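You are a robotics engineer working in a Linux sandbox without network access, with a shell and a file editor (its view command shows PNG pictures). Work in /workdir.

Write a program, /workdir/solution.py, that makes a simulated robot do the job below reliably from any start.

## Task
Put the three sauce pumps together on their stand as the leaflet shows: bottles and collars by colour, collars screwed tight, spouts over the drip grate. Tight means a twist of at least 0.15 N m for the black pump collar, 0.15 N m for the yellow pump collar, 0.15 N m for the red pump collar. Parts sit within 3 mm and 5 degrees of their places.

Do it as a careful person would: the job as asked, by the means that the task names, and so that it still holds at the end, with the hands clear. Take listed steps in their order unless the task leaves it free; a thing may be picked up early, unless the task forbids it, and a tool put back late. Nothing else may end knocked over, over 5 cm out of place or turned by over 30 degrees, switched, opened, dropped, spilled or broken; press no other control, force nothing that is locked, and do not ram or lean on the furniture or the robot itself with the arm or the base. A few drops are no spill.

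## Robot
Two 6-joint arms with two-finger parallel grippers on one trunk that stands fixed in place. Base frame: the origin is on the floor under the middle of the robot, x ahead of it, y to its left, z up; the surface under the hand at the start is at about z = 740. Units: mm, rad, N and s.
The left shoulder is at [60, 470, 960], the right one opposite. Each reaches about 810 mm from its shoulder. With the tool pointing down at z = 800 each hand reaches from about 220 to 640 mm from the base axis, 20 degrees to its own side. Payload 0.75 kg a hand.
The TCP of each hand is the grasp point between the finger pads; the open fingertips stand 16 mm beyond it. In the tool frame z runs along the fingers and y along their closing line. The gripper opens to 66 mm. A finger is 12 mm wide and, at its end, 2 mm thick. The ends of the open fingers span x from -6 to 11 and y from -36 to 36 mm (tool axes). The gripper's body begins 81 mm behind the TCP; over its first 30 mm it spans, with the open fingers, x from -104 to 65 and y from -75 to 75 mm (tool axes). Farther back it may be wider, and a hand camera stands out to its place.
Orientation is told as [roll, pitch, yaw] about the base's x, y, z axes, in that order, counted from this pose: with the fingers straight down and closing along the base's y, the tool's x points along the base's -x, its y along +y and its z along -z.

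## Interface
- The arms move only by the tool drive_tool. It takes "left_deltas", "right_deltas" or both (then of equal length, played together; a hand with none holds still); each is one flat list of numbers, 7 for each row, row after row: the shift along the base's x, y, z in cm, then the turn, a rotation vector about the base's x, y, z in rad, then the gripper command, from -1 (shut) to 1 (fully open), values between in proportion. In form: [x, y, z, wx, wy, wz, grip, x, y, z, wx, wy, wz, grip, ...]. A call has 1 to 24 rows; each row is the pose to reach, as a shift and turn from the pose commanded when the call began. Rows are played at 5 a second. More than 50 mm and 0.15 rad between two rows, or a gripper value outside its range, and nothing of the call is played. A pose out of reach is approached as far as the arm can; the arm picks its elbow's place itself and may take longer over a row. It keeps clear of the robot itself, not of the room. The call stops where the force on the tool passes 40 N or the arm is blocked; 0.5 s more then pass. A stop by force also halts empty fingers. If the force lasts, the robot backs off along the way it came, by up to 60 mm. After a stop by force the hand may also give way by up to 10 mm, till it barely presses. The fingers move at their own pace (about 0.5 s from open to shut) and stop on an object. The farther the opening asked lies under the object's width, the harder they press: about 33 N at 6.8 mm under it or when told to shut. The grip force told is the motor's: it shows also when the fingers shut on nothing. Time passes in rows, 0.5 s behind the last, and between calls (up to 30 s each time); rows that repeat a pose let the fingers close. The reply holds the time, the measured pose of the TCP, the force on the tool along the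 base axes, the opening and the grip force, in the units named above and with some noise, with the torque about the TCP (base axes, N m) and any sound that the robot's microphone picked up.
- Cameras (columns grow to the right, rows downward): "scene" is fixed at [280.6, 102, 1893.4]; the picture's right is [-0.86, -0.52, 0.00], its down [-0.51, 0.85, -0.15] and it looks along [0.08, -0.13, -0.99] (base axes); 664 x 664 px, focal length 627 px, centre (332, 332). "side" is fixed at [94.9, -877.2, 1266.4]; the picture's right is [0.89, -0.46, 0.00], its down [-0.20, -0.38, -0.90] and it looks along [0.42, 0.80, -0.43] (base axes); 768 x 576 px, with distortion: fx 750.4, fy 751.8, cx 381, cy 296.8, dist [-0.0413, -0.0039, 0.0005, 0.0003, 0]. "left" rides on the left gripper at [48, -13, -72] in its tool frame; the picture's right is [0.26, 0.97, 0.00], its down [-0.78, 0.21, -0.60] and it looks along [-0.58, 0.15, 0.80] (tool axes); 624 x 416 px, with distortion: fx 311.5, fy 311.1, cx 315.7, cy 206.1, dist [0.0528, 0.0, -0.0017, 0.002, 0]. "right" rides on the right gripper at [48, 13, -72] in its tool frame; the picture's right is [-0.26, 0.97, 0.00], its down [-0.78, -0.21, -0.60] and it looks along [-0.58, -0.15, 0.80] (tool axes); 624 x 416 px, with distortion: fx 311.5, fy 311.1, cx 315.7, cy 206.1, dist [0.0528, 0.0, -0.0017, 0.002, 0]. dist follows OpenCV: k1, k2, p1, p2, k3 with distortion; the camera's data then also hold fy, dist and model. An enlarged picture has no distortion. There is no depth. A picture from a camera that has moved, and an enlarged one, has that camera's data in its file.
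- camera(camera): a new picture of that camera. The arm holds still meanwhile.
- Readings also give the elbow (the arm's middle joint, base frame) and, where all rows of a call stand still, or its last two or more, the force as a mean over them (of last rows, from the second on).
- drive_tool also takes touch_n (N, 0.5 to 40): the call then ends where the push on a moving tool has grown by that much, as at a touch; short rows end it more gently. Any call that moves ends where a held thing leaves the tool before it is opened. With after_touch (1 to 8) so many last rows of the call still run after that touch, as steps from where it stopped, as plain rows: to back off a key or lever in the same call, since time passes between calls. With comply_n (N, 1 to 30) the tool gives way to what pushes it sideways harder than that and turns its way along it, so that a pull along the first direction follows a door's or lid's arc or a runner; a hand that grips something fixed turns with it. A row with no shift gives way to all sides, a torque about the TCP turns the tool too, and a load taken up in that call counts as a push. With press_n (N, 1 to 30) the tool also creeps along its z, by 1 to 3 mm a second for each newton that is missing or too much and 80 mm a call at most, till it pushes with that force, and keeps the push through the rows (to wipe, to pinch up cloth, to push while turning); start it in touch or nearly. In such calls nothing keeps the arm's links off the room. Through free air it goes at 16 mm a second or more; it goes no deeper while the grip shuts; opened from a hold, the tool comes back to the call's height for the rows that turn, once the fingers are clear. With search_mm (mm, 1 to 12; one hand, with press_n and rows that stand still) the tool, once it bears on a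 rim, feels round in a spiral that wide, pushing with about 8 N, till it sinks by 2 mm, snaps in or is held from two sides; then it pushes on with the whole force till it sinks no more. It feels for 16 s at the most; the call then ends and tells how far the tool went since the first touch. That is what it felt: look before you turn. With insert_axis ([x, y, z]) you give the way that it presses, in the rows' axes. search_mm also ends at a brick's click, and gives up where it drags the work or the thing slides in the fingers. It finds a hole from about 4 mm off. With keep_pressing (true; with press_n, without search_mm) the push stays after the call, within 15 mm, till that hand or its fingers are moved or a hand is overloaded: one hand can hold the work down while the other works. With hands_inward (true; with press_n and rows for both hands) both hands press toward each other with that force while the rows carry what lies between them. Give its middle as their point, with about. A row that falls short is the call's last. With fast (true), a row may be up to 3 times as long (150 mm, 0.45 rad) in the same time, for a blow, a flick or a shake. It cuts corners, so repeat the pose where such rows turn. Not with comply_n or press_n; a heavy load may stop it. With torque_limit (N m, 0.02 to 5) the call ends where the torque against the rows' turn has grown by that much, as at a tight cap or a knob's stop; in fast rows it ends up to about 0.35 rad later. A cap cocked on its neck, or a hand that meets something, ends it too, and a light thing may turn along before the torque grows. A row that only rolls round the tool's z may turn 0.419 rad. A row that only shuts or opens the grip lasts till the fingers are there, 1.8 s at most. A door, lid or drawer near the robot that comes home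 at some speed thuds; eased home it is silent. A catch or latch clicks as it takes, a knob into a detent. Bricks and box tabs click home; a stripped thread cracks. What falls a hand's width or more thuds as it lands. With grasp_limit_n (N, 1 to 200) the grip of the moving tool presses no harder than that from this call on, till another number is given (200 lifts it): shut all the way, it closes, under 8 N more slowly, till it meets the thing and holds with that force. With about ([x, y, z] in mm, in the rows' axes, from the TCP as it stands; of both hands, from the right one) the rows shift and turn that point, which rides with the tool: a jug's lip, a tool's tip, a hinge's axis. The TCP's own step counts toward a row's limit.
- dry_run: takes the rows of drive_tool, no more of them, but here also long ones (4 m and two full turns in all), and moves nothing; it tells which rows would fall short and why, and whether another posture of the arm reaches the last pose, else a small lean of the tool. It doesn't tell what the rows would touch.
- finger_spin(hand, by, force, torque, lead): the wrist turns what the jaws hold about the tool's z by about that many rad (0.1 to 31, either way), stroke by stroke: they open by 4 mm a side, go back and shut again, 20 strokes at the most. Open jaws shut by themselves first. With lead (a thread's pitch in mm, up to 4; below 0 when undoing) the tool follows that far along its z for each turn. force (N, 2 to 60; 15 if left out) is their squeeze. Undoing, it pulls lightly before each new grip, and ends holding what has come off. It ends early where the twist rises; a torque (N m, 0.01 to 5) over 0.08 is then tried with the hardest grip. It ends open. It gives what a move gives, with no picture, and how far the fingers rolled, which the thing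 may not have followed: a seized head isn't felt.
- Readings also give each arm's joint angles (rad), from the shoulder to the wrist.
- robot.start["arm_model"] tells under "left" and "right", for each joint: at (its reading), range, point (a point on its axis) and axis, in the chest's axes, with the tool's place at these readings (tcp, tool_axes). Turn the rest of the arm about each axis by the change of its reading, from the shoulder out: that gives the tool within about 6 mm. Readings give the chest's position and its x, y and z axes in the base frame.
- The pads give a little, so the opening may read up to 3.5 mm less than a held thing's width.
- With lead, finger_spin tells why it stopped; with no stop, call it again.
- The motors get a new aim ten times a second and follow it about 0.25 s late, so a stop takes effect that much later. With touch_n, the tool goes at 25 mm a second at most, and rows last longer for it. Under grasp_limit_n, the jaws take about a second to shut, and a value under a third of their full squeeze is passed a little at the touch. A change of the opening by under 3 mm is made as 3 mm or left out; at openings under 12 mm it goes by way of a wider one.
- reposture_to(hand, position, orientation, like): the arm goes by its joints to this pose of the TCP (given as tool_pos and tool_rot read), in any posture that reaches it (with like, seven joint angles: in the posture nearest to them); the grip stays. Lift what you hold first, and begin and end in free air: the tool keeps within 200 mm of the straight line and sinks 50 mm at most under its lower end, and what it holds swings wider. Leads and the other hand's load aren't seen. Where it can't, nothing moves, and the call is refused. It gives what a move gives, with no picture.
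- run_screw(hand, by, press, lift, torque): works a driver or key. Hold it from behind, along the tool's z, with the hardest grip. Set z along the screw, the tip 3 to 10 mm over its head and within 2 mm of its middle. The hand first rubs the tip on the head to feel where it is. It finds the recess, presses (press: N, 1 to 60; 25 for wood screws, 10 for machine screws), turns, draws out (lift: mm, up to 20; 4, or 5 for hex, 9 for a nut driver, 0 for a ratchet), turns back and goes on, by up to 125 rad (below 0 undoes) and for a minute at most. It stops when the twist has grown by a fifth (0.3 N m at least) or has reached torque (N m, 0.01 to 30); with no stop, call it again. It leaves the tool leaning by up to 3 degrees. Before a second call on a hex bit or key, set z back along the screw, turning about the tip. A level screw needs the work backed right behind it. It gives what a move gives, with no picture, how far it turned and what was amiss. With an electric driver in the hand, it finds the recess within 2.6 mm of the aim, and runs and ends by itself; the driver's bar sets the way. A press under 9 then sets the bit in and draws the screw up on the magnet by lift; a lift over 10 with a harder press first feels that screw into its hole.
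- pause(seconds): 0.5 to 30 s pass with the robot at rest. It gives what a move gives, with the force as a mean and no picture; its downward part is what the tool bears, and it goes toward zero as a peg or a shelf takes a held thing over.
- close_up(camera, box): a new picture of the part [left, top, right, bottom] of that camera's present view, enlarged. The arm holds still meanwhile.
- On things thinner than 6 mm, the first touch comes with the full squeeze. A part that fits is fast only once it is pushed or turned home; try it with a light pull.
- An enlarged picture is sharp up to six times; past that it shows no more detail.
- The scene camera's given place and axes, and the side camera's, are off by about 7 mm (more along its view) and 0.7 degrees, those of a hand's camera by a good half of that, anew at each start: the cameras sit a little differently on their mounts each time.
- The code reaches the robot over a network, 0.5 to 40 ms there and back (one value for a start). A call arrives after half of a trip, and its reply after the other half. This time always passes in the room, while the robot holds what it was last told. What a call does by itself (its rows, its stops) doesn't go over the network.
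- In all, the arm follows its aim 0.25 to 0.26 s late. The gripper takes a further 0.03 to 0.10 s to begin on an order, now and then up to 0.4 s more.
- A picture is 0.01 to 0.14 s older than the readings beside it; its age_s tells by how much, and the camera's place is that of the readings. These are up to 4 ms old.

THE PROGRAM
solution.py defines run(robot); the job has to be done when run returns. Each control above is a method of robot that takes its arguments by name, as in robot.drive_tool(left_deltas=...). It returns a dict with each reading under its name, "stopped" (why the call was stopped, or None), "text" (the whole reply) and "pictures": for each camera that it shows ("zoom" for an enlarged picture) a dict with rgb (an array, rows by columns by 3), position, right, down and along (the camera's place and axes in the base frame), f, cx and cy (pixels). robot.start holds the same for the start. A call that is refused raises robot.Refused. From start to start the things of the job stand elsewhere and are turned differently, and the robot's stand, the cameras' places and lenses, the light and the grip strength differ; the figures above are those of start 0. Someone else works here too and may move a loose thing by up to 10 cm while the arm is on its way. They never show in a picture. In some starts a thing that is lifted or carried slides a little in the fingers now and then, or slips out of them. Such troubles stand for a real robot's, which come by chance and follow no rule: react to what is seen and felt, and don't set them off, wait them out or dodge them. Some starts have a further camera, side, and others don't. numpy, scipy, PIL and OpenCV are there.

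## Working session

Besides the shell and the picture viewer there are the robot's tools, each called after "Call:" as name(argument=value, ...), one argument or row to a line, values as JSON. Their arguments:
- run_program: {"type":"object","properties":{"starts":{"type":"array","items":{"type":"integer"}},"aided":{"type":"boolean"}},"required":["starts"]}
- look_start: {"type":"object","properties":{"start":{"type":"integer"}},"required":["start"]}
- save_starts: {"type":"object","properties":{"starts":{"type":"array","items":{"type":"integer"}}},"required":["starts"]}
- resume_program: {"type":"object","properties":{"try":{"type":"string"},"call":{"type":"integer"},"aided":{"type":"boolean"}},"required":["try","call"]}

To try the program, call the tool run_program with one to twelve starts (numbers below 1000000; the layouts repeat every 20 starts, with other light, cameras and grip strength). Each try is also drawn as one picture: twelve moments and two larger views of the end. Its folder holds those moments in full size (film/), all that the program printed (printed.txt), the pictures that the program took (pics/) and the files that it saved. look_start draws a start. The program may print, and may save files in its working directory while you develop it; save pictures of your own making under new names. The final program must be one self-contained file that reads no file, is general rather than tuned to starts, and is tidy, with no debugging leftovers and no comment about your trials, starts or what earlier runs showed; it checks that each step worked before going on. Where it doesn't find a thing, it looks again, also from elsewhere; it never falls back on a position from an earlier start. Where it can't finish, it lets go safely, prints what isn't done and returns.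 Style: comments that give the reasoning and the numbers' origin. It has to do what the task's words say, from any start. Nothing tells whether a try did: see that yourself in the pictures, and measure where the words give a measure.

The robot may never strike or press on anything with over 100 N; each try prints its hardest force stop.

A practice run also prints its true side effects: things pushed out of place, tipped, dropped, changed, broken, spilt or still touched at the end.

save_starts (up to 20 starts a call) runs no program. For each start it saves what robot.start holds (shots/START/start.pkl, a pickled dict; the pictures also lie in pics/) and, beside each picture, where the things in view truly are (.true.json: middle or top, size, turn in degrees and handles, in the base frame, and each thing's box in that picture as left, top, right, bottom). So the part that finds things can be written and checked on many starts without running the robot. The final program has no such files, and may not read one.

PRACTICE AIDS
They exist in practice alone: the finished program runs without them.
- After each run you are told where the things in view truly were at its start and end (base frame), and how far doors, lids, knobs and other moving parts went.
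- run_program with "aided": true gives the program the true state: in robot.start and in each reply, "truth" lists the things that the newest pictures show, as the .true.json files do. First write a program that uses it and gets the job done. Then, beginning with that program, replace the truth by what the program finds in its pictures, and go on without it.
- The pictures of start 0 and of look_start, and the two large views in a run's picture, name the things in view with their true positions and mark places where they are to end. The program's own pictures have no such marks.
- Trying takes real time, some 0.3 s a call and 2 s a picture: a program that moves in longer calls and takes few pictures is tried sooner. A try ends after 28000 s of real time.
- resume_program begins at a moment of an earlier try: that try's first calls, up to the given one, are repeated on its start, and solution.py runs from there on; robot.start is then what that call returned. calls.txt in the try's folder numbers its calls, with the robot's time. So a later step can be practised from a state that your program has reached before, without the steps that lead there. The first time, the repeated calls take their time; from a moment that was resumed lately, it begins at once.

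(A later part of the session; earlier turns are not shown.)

View /workdir/pics/a.png

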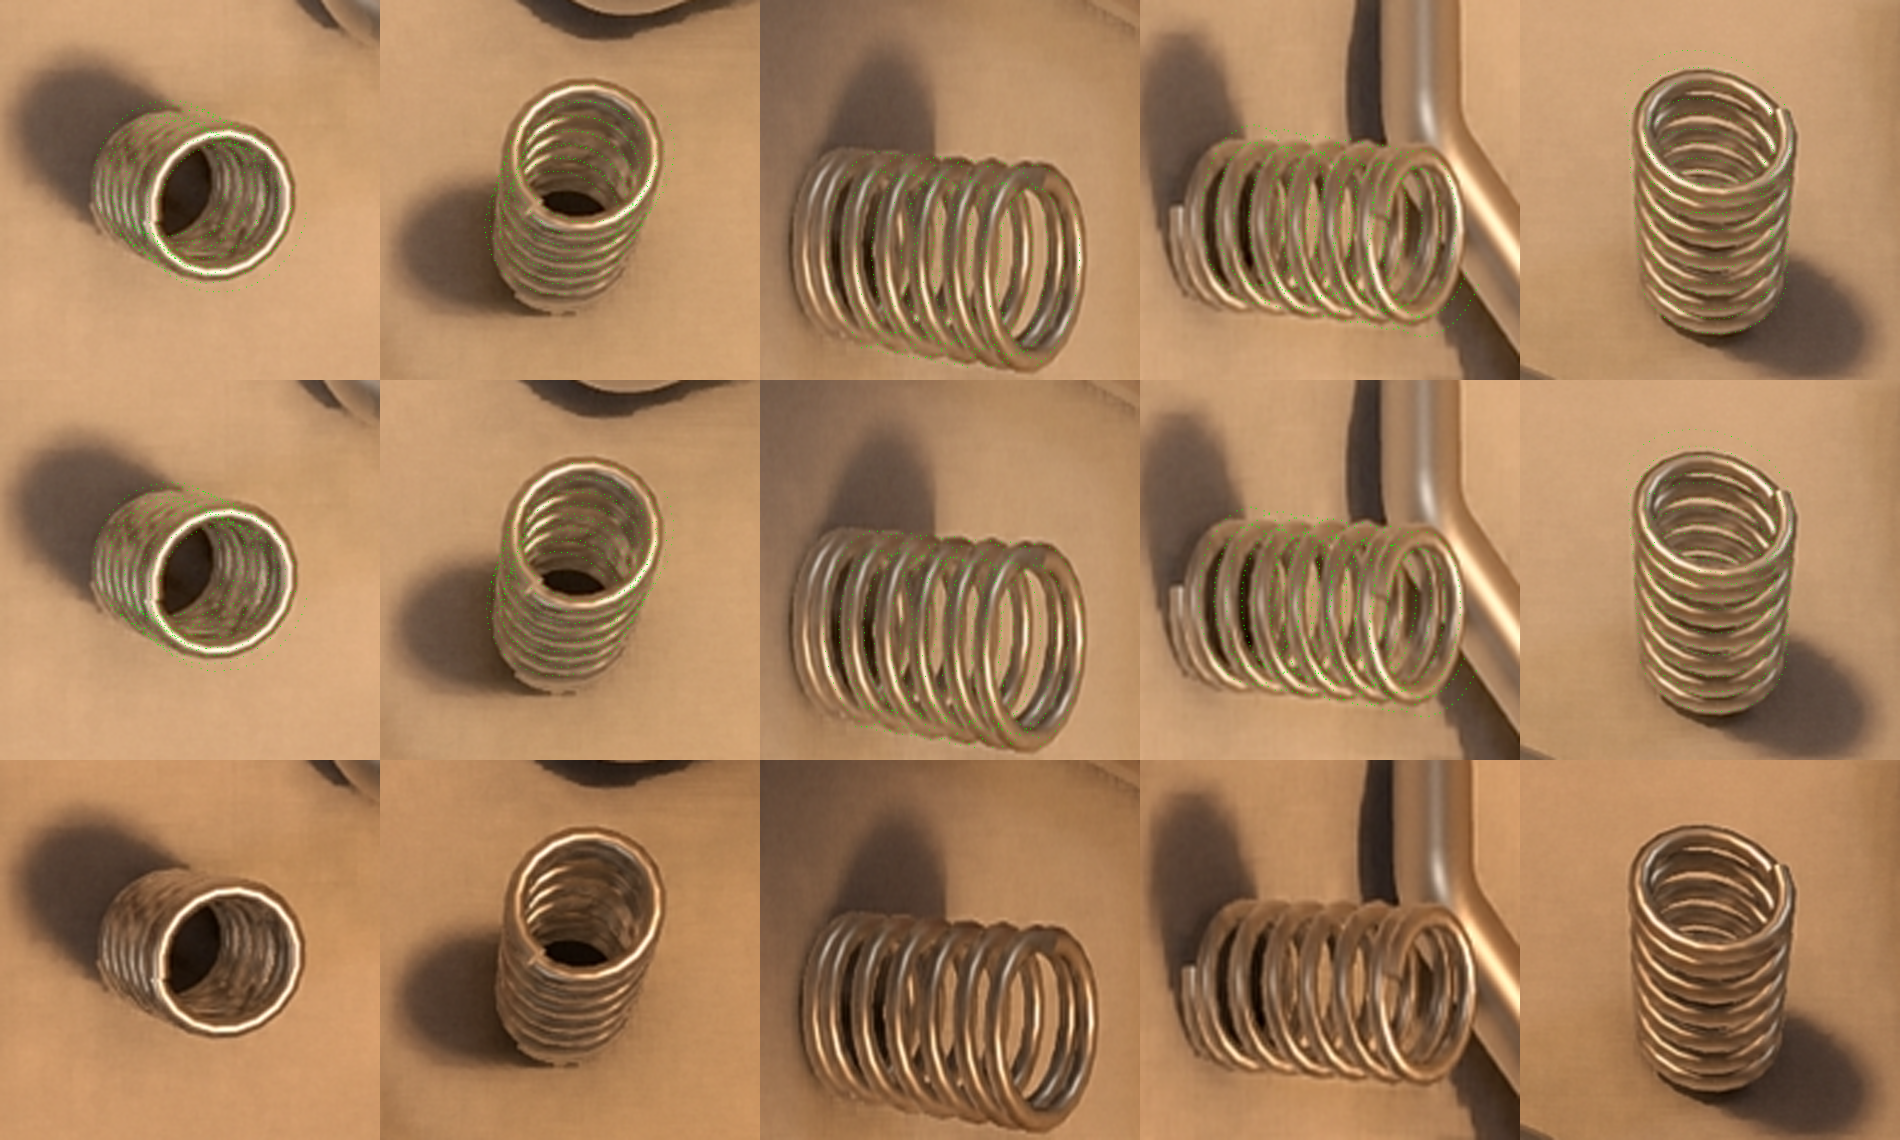

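```bash
cd /workdir; cat build.sh; wc -l src/*.py dev/*.py; cat src/a_geometry.py
```

```text
#!/bin/bash
# ./build.sh            -> final solution.py ; ./build.sh exp.py -> dev solution with experiment
cd /workdir
cat src/*.py dev/devtools.py > dev/lib.py
if [ -z "$1" ]; then cat src/*.py > solution.py; else cat dev/lib.py "$@" > solution.py; fi
python3 -m py_compile solution.py && rm -rf __pycache__
   174 src/a_geometry.py
   144 src/b_shapes.py
   108 src/b_things.py
   344 src/c_vision.py
   206 src/d_arm.py
   175 src/e_calibration.py
   177 src/f_world.py
   206 src/g_planning.py
   320 src/h_job.py
    14 dev/an1.py
     9 dev/an10.py
    37 dev/an11.py
    10 dev/an12.py
    15 dev/an13.py
    18 dev/an14.py
    24 dev/an15.py
    38 dev/an16.py
    59 dev/an17.py
    51 dev/an18.py
    10 dev/an19.py
    69 dev/an2.py
    17 dev/an20.py
    32 dev/an21.py
    16 dev/an22.py
     6 dev/an23.py
    25 dev/an24.py
    37 dev/an3.py
    14 dev/an4.py
    21 dev/an5.py
     7 dev/an6.py
     5 dev/an7.py
    14 dev/an8.py
     6 dev/an9.py
    93 dev/devtools.py
    48 dev/dims.py
    35 dev/e1.py
    36 dev/e2.py
    47 dev/e3.py
    22 dev/e4.py
    35 dev/e5.py
    34 dev/e6.py
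    31 dev/e7.py
     6 dev/j1.py
    35 dev/kin.py
  1947 dev/lib.py
    19 dev/m1.py
     5 dev/m2.py
    49 dev/m3.py
    15 dev/m4.py
    18 dev/m5.py
    43 dev/p1.py
    13 dev/p2.py
    33 dev/p3.py
    10 dev/sh.py
    20 dev/v1.py
    10 dev/x1.py
    22 dev/x2.py
    21 dev/x3.py
  5055 total
import dataclasses
import functools
import itertools

import cv2
import numpy as np
from scipy.optimize import least_squares
from scipy.spatial import ConvexHull
from scipy.spatial.transform import Rotation

cv2.setNumThreads(1)

# ---------------------------------------------------------------------------
# Poses are 4 x 4 matrices in the base frame; lengths in mm, angles in rad.
# ---------------------------------------------------------------------------

X, Y, Z = np.eye(3)
DOWN = np.diag([-1.0, 1.0, -1.0])  # the tool's axes at orientation [0, 0, 0]
TABLE = 740.0                      # height of the table top, from the robot's description
rad = np.radians
norm = np.linalg.norm


class Trouble(Exception):
    """A step did not work; the message says what was seen or felt."""


def unit(v):
    v = np.asarray(v, float)
    return v / np.maximum(norm(v, axis=-1, keepdims=True), 1e-12)


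def rotation(vector):
    return cv2.Rodrigues(np.asarray(vector, float))[0]


def rotvec(R):
    return Rotation.from_matrix(R).as_rotvec()


def rx(a):
    c, s = np.cos(a), np.sin(a)
    return np.array([[1, 0, 0], [0, c, -s], [0, s, c]])


def ry(a):
    c, s = np.cos(a), np.sin(a)
    return np.array([[c, 0, s], [0, 1, 0], [-s, 0, c]])


def rz(a):
    c, s = np.cos(a), np.sin(a)
    return np.array([[c, -s, 0], [s, c, 0], [0, 0, 1]])


def pose(p=(0, 0, 0), R=np.eye(3)):
    T = np.eye(4)
    T[:3, :3], T[:3, 3] = R, p
    return T


def inverse(T):
    return pose(-T[:3, :3].T @ T[:3, 3], T[:3, :3].T)


def apply(T, points):
    return np.asarray(points) @ T[:3, :3].T + T[:3, 3]


def shifted(T, by):
    T = T.copy()
    T[..., :3, 3] += by
    return T


def backed(T, distance):
    """A tool pose drawn back along the fingers."""
    return shifted(T, -distance * T[..., :3, 2])


def nudged(T, step):
    """T shifted by step[:3] and turned about its own origin by step[3:] (base axes)."""
    return pose(T[:3, 3] + step[:3], rotation(step[3:]) @ T[:3, :3])


def gap(A, B):
    """The step that takes pose A to pose B."""
    return np.r_[B[:3, 3] - A[:3, 3], rotvec(B[:3, :3] @ A[:3, :3].T)]


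def frame(z, x):
    """Axes with this z, and with x as near to the given one as can be."""
    z = unit(z)
    y = unit(np.cross(z, x))
    return np.column_stack([np.cross(y, z), y, z])


def angle(a, b):
    return np.arccos(np.clip(unit(a) @ unit(b), -1, 1))


def heading(v):
    return np.arctan2(v[1], v[0])


def wrap(a, period=2 * np.pi):
    return (a + period / 2) % period - period / 2


# ---------------------------------------------------------------------------
# Kinematics. The lengths and ranges are those of robot.start["arm_model"].
# Joint vectors leave out the fixed third reading, and the left arm's mirrored
# joints are negated, so that one set of formulas serves both arms.
# ---------------------------------------------------------------------------

SIDE = {"left": 1, "right": -1}
MIRROR = {"left": np.array([-1, 1, 1, -1, 1, -1]), "right": np.ones(6)}
SHOULDER = {hand: np.array([60.0, 470.0 * s, 960.0]) for hand, s in SIDE.items()}
UPPER_ARM = np.array([59.55, 0.0, 300.0])
FOREARM, HAND = 300.0, 199.8
LOWEST = np.array([-3.054, -1.815, 0.035, -3.054, -1.833, -3.054])
HIGHEST = np.array([3.054, 1.222, 3.107, 3.054, 2.199, 3.054])
WRIST_TO_TOOL = ry(np.pi / 2)


def links(base, q):
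    """The poses of the forearm (at the elbow, x along it) and of the tool, for a shoulder at base."""
    R = rz(q[0]) @ ry(q[1])
    forearm = pose(base + R @ UPPER_ARM, R @ ry(q[2] - np.pi / 2))
    R = forearm[:3, :3] @ rx(q[3]) @ ry(q[4]) @ rx(q[5])
    return forearm, pose(apply(forearm, X * FOREARM) + R[:, 0] * HAND, R @ WRIST_TO_TOOL)


def forward(base, q):
    return links(base, q)[1]


def posture(base, T):
    """The joint vectors, elbow up and wrist bent down, for tool poses; NaN out of reach."""
    wrist = T[..., :3, 3] - T[..., :3, 2] * HAND - base
    out, span, upper = norm(wrist[..., :2], axis=-1), norm(wrist, axis=-1), norm(UPPER_ARM)
    span = np.where((span > 60) & (span < upper + FOREARM - 1), span, np.nan)
    rise = np.arctan2(wrist[..., 2], out) + np.arccos((upper**2 + span**2 - FOREARM**2) / (2 * upper * span))
    pitch = np.arctan2(upper * np.sin(rise) - wrist[..., 2], out - upper * np.cos(rise))
    waist, shoulder = np.arctan2(wrist[..., 1], wrist[..., 0]), np.arctan2(UPPER_ARM[2], UPPER_ARM[0]) - rise
    along = np.stack([np.cos(waist) * np.cos(pitch), np.sin(waist) * np.cos(pitch), -np.sin(pitch)], -1)
    across = np.stack([-np.sin(waist), np.cos(waist), 0 * waist], -1)
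    M = np.stack([along, across, np.cross(along, across)], -2) @ T[..., :3, :3] @ WRIST_TO_TOOL.T
    return np.stack([waist, shoulder, pitch - shoulder + np.pi / 2, np.arctan2(M[..., 1, 0], -M[..., 2, 0]),
                     np.arccos(np.clip(M[..., 0, 0], -1, 1)), np.arctan2(M[..., 0, 1], M[..., 0, 2])], -1)


def posture_near(base, T, like):
    return like + wrap(posture(base, T) - like)


def jacobian(q):
    T = forward(0, q)
    return np.column_stack([gap(T, forward(0, q + 1e-5 * d)) / 1e-5 for d in np.eye(6)])


def workable(q, spare=0.08):
    """Inside the ranges, and clear of the stretched elbow and of the straight wrist,
    where small moves of the tool need large ones of the joints."""
    return (np.all((q > LOWEST + spare) & (q < HIGHEST - spare), -1)
            & (q[..., 2] > 0.36 + spare) & (q[..., 4] > 0.17 + spare))


def strain(q):
    """A cost that grows toward those bounds, and with a twisted wrist."""
    twists = np.abs(q[..., [3, 5]])
    cost = (3 * np.maximum(0.85 - q[..., 2], 0) + 3 * np.maximum(0.6 - q[..., 4], 0)
            + 2 * np.maximum(twists - 2.5, 0).sum(-1) + twists @ [0.1, 0.03])
    return np.where(workable(q, 0.12), cost, np.inf)
```

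```bash
cd /workdir; cat src/b_shapes.py src/b_things.py
```

```text
# ---------------------------------------------------------------------------
# Shapes: unions of convex solids, with the rims of holes drawn on as marks.
# One description serves for fitting to pictures and for keeping clear.
# ---------------------------------------------------------------------------

def ring(z, radius, half=(0, 0), at=(0, 0)):
    """A circle at the height z; with half sizes, a rectangle with corners of that radius."""
    turn = np.linspace(0, np.pi / 2, 5 if any(half) else 9)
    quarter = np.column_stack([np.cos(turn), np.sin(turn)]) * radius + np.maximum(np.subtract(half, radius), 0)
    flat = np.vstack([quarter, quarter[::-1] * [-1, 1], -quarter, quarter[::-1] * [1, -1]]) + at
    return np.column_stack([flat, np.full(len(flat), float(z))])


def lathe(*profile):
    """The points of a round solid, from pairs of height and radius."""
    return np.vstack([ring(z, radius) for z, radius in profile])


def slab(low, high, half, corner, at=(0, 0)):
    return np.vstack([ring(z, corner, half, at) for z in (low, high)])


def block(xs, ys, zs):
    return np.array(list(itertools.product(xs, ys, zs)), float)


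def rod(a, b, radius):
    along = np.subtract(b, a)
    return apply(pose(a, frame(along, X)), lathe((0, radius), (norm(along), radius)))


class Shape:
    def __init__(self, solids, marks=(), coil=None):
        """coil is the centre line and the radius of a wire, drawn in place of the solids."""
        self.hulls = [ConvexHull(points) for points in solids]
        self.corners = np.vstack([hull.points[hull.vertices] for hull in self.hulls])
        self.middle, self.half = (self.corners.min(0) + self.corners.max(0)) / 2, np.ptp(self.corners, axis=0) / 2
        self.radius = norm(self.corners - self.middle, axis=1).max()
        planes = [np.unique(np.round(hull.equations, 5), axis=0) for hull in self.hulls]
        self.planes, self.firsts = np.vstack(planes), np.cumsum([0] + [len(p) for p in planes[:-1]])
        # An edge is its two ends and the normals of its two faces. Marks get opposite normals,
        # which makes them count from every side.
        edges = [[a, b, Z, -Z] for loop in marks for a, b in zip(loop, np.roll(loop, -1, 0))]
        self.wire = coil[1] if coil else 0.0
        if coil:
            edges += [[a, b, Z, -Z] for a, b in zip(coil[0], coil[0][1:])]
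        for hull in [] if coil else self.hulls:
            normals = hull.equations[:, :3]
            for (i, k), j in np.ndenumerate(hull.neighbors):
                if i < j and normals[i] @ normals[j] < 0.9999:
                    edges.append([*hull.points[np.delete(hull.simplices[i], k)], normals[i], normals[j]])
        self.edges = np.array(edges)
        self.sharp = (self.edges[:, 2] * self.edges[:, 3]).sum(1) < np.cos(rad(50))

    def skin(self):
        """Points on the surface, 2.5 mm apart (farther on large things)."""
        step = max(2.5, self.radius / 28)
        triangles = np.vstack([hull.points[hull.simplices] for hull in self.hulls])
        area = norm(np.cross(triangles[:, 1] - triangles[:, 0], triangles[:, 2] - triangles[:, 0]), axis=1) / 2
        chance = np.random.default_rng(0)
        count = int(6 * area.sum() / step**2)
        points = np.einsum("nk,nkd->nd", chance.dirichlet([1, 1, 1], count),
                           triangles[chance.choice(len(area), count, p=area / area.sum())])
        rims = self.edges[self.sharp]
        points = np.vstack([self.corners, *np.linspace(rims[:, 0], rims[:, 1], 60), points])
        return points[np.unique(np.floor(points / step), axis=0, return_index=True)[1]]

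    def core(self):
        """A few points well inside."""
        chance = np.random.default_rng(0)
        points = self.middle + self.half * chance.uniform(-1, 1, (4000, 3))
        depth = self.distance(points)
        return points[depth < 0.3 * depth.min()][:24]

    def distance(self, points):
        """How far these points lie outside (negative: inside); too small off the corners."""
        heights = points @ self.planes[:, :3].T + self.planes[:, 3]
        return np.maximum.reduceat(heights, self.firsts, axis=-1).min(-1)

    def hides(self, eye, points, grown=-0.3):
        """Whether the solids, grown by so much, stand between the eye and each point."""
        rate = (points - eye) @ self.planes[:, :3].T
        at = (grown - self.planes[:, :3] @ eye - self.planes[:, 3]) / np.where(rate == 0, 1e-9, rate)
        enter = np.maximum.reduceat(np.where(rate < 0, at, 0), self.firsts, axis=1)
        leave = np.minimum.reduceat(np.where(rate < 0, 1, at), self.firsts, axis=1)
        return (enter < np.minimum(leave, 1)).any(1)

    def showing(self, eye):
        """The running length, as seen from there, of the edges that face the eye or bound the shape."""
        a, b, first, second = self.edges.transpose(1, 0, 2)
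        sight = unit(eye - a)
        facing = (first * sight).sum(1) > 0, (second * sight).sum(1) > 0
        return np.cumsum(norm(np.cross(b - a, sight), axis=1) * ((facing[0] != facing[1]) | (self.sharp & facing[0])))

    def outline(self, eye, count):
        """Points and directions of the edges that show from there, evenly spread as seen."""
        a, b, ends = self.edges[:, 0], self.edges[:, 1], self.showing(eye)
        at = (np.arange(count) + 0.5) * ends[-1] / count
        which = np.searchsorted(ends, at)
        starts = np.r_[0, ends][which]
        along = (b - a)[which]
        points = a[which] + along * ((at - starts) / (ends[which] - starts))[:, None]
        if self.wire:
            return points + self.wire * unit(np.cross(along, eye - points)) * (-1) ** np.arange(count)[:, None], unit(along)
        seen = ~self.hides(eye, points)
        return points[seen], unit(along[seen])


def clearance(moving, obstacles, enough=10.0, floor=TABLE):
    """The least gap between two lists of shapes with poses, or to the table; at most enough."""
    least = enough
    for shape, T in moving:
        least = min(least, (shape.corners @ T[2, :3]).min() + T[2, 3] - floor)
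        back = inverse(T)
        for other, place in obstacles:
            into = back @ place
            pairs = (shape, other, into), (other, shape, inverse(into))
            if all(np.all(np.abs(apply(M, b.middle) - a.middle) < a.half + np.abs(M[:3, :3]) @ b.half + least) for a, b, M in pairs):
                for a, b, M in pairs:
                    points = apply(M, b.skin)
                    points = points[np.all(np.abs(points - a.middle) < a.half + max(least, 0), axis=1)]
                    least = min(least, a.distance(points).min(initial=least))
    return least


# The hand in its tool frame, as measured in pictures of it: a finger, which tapers to its tip,
# and the slide's housing with the camera, the block opposite that, and the wrist.
TIP = np.array([2.0, 0.0, 16.0])
FINGERS = [Shape([np.vstack([block((-5, 9), (0, 2.5 * s), [16]), block((-24, 31), (7 * s, 31 * s), [-62])])]) for s in (1, -1)]
PALM = Shape([block((-35, 37), (-76, 76), (-112, -62)), block((36, 68), (-28, 28), (-110, -74)),
              block((-112, -35), (-33, 33), (-140, -82)), block((-45, 45), (-40, 40), (-235, -112))])
ARM_TUBE = Shape([block((-30, FOREARM + 30), (-38, 38), (-35, 35))])


def fingers(T, opening):
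    return [(finger, shifted(T, T[:3, 1] * s * opening / 2)) for finger, s in zip(FINGERS, (1, -1))]


def gripper(T, opening):
    return [*fingers(T, opening), (PALM, T)]


# ---------------------------------------------------------------------------
# The things of the job, with the sizes measured in enlarged pictures of them.
# Each has its origin under its middle, and z up as it stands when fitted.
# ---------------------------------------------------------------------------

ROUND = [rz(a) @ Y for a in np.arange(36) * np.pi / 18]  # closing lines across something round


class Kind:
    """symmetry is how often the shape repeats in a turn about z (0: it is round).
    A rest is a direction of the thing that may point up as it lies about; odd rests are rarer.
    The first rests, flat in number, are those on the bare table.
    A grip is a point, the closing lines through it, the width there, how far the fingertips
    go beyond the point, and a cost.
    seat is the height of the fitted thing over the table, mouth how far above that it meets
    the opening that it goes into, and entry how deep it must be in before it is let go."""

    def __init__(self, name, shape, symmetry, rests, odd_rests=(), grips=(), flat=1, seat=0.0, mouth=0.0, entry=0.0):
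        self.name, self.shape, self.symmetry, self.rests, self.odd_rests = name, shape, symmetry, rests, odd_rests
        self.grips, self.flat, self.seat, self.mouth, self.entry = grips, flat, seat, mouth, entry

    def grasps(self):
        """The tool's poses in the thing's frame, pointed in steps of 10 degrees about each closing
        line, and for each of them the width and the cost. Those are left out in which the
        hand would meet another part of the thing first."""
        poses, numbers, own = [], [], [(self.shape, np.eye(4))] * (self is not STAND)
        for point, lines, width, depth, cost in self.grips:
            for a in np.arange(36) * np.pi / 18:
                for y in lines:
                    R = frame(y, Z if abs(y[2]) < 0.9 else Y)[:, [1, 2, 0]] @ ry(a)
                    T = pose(point + R @ (Z * depth - TIP), R)
                    if self.symmetry or y is lines[0]:
                        free = clearance(gripper(T, width + 1), own, 0, -np.inf) >= 0
                    if free:
                        poses.append(T)
                        numbers.append((width, cost))
        return np.array(poses), *np.transpose(numbers)

    def turns(self, free=False):
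        """The turns about z that leave it as it is; if free, any."""
        count = 18 if free or not self.symmetry else self.symmetry
        turns = np.array([pose(R=rz(2 * np.pi * k / count)) for k in range(count)])
        if self.shape.wire:  # a spring may also go in end for end
            return np.vstack([turns, turns @ pose(2 * self.shape.middle, rx(np.pi))])
        return turns


def leaning(*degrees):
    return [ry(rad(d)) @ Z for d in degrees]


POCKETS = {"black": (-85, 28.5), "yellow": (0, 28.5), "red": (85, 28.5)}  # as on the leaflet and the labels
PLATE, BLOCK_TOP, GUTTER_Y, NECK_TOP = 4.0, 34.0, -43.5, 106.0

STAND = Kind("stand", Shape(
    [block((-130, 130), (-67, 67), (0, PLATE)), slab(PLATE, BLOCK_TOP, (128, 37), 5, (0, 28.5))],
    [ring(BLOCK_TOP, 5, (28, 28), at) for at in POCKETS.values()] + [ring(8, 0.1, (113, 19), (0, GUTTER_Y))]), 1, [Z],
    grips=[((x, 28.5, 24), [X, -X], 29, 4, 0) for x in (-42.5, 42.5)])

GUTTER = Kind("gutter", Shape([np.vstack([ring(0, 2, (109.2, 16.2)), slab(1.8, 17, (111, 18), 3)])],
                              [ring(17, 1.5, (109, 16))]), 2, [Z], [Y],
              [((0, 0, 12), [Y, -Y], 36, 4, 0), ((0, 0, 8.5), [Z, -Z], 17, 2, 1)], seat=PLATE, mouth=4, entry=3)

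GRATE = Kind("grate", Shape([slab(0, 3, (107, 14), 3), slab(3, 21, (12, 4), 1.2)],
                            [ring(3, 6, at=(28 * k, 0)) for k in (-3, -2, -1, 1, 2, 3)]), 2, [Z], [(0, 0.87, -0.5)],
             [((0, 0, 13), [Y, -Y], 8, 5, 0)], seat=PLATE + 12, mouth=5, entry=3)

BOTTLE = Kind("bottle", Shape(
    [np.vstack([ring(0, 6.5, (25, 25)), slab(2.5, 81.5, (27.5, 27.5), 8), ring(84.5, 8, (22, 22))]),
     lathe((82, 14.5), (102, 14.5))], [ring(102, 10.75)]), 4, [Z, X],
    [rz(a) @ up for up in leaning(10) for a in np.arange(8) * np.pi / 4] + leaning(84, 96),
    [((0, 0, 68), [X, Y, -X, -Y], 55, 6, 0), ((0, 0, 94), ROUND, 29, 5, 0.6)], flat=2, seat=PLATE, mouth=30, entry=28)

BARREL = Kind("barrel", Shape([lathe((0, 4), (50, 4)), lathe((50, 4), (56, 10), (90, 10)), lathe((90, 13.5), (93, 13.5))],
                              [ring(93, 6.65)]), 0, leaning(86, 0, 55, 120), leaning(25, 40, 70, 103, 135, 150, 180),
              [((0, 0, z), ROUND, 20, 4.5, (76 - z) / 30) for z in (66, 71, 76)] + [((0, 0, 91.5), ROUND, 27, 7, 0.5)],
              seat=NECK_TOP - 90, mouth=90, entry=55)

_turns = np.linspace(0, 7 * 2 * np.pi, 170)
SPRING = Kind("spring", Shape([lathe((0, 6), (22, 6))], coil=(
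    np.column_stack([5.4 * np.cos(_turns), 5.4 * np.sin(_turns), np.linspace(0.6, 21.4, len(_turns))]), 0.6)), 0, [Z, X],
    leaning(45), [((0, 0, z), ROUND, 12, depth, cost) for z in (5.5, 16.5) for depth, cost in ((3.5, 0), (1, 0.4))],
    flat=2, seat=NECK_TOP + 3 - 35, mouth=35, entry=5)

COLLAR = Kind("collar", Shape([lathe((0, 18.6), (17, 18.6)), lathe((17, 9.7), (24, 9.7))],
                              [ring(24, 6.5), ring(0, 15)]), 0, [Z], [X, -Z, *leaning(15)],
              [((0, 0, 10), ROUND, 37.2, 5, 0)], seat=NECK_TOP + 3 - 15, mouth=15, entry=3)

HEAD = Kind("head", Shape(  # the spout points along -y, as it does on the stand
    [lathe((0, 4.8), (1.2, 6), (45.3, 6)), lathe((45.3, 11.8), (46.5, 13), (58.8, 13), (60, 11.8)),
     rod((0, -10, 52.3), (0, -62, 52.3), 3.4), rod((0, -62, 52.3), (0, -69.4, 43.4), 3.4)]), 1,
    [(1, 0.15, 0.15), (-1, 0.15, 0.15), Z],
    [d for d in itertools.product((-1, 0, 1), repeat=3) if any(d)],
    [((0, 0, 53), [X, -X], 26, 5, 0)] + [((0, 0, z), ROUND, 12, 3.5, 0.3 + (34 - z) / 30) for z in (22, 26, 30, 34)],
    flat=2, seat=NECK_TOP - 10, mouth=22, entry=6)

BOARD = Kind("board", Shape([slab(0, 8, (160, 135), 14.5)]), 2, [Z])

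_rails = ((90, 15, 38, 4.3), (20, 15, 30, 6.4), (-109, 12.5, 12, 6.4))  # x, half width, top, holes' radius
RACK = Kind("rack", Shape(
    [slab(0, 8, (160, 135), 14.5)] + [block((x - w, x + w), (-119, 119), (8, top)) for x, w, top, _ in _rails],
    [ring(top, r, at=(x, y)) for x, _, top, r in _rails for y in (-85, 0, 85)]), 1, [Z])

# An A3 sheet that leans back at 60 degrees on a prop; the origin is the middle of its foot.
LEAFLET = Kind("leaflet", Shape([np.vstack([block((0, 220), (-220, 220), [0]), block([149], (-220, 220), [257])])]), 1, [Z])
```

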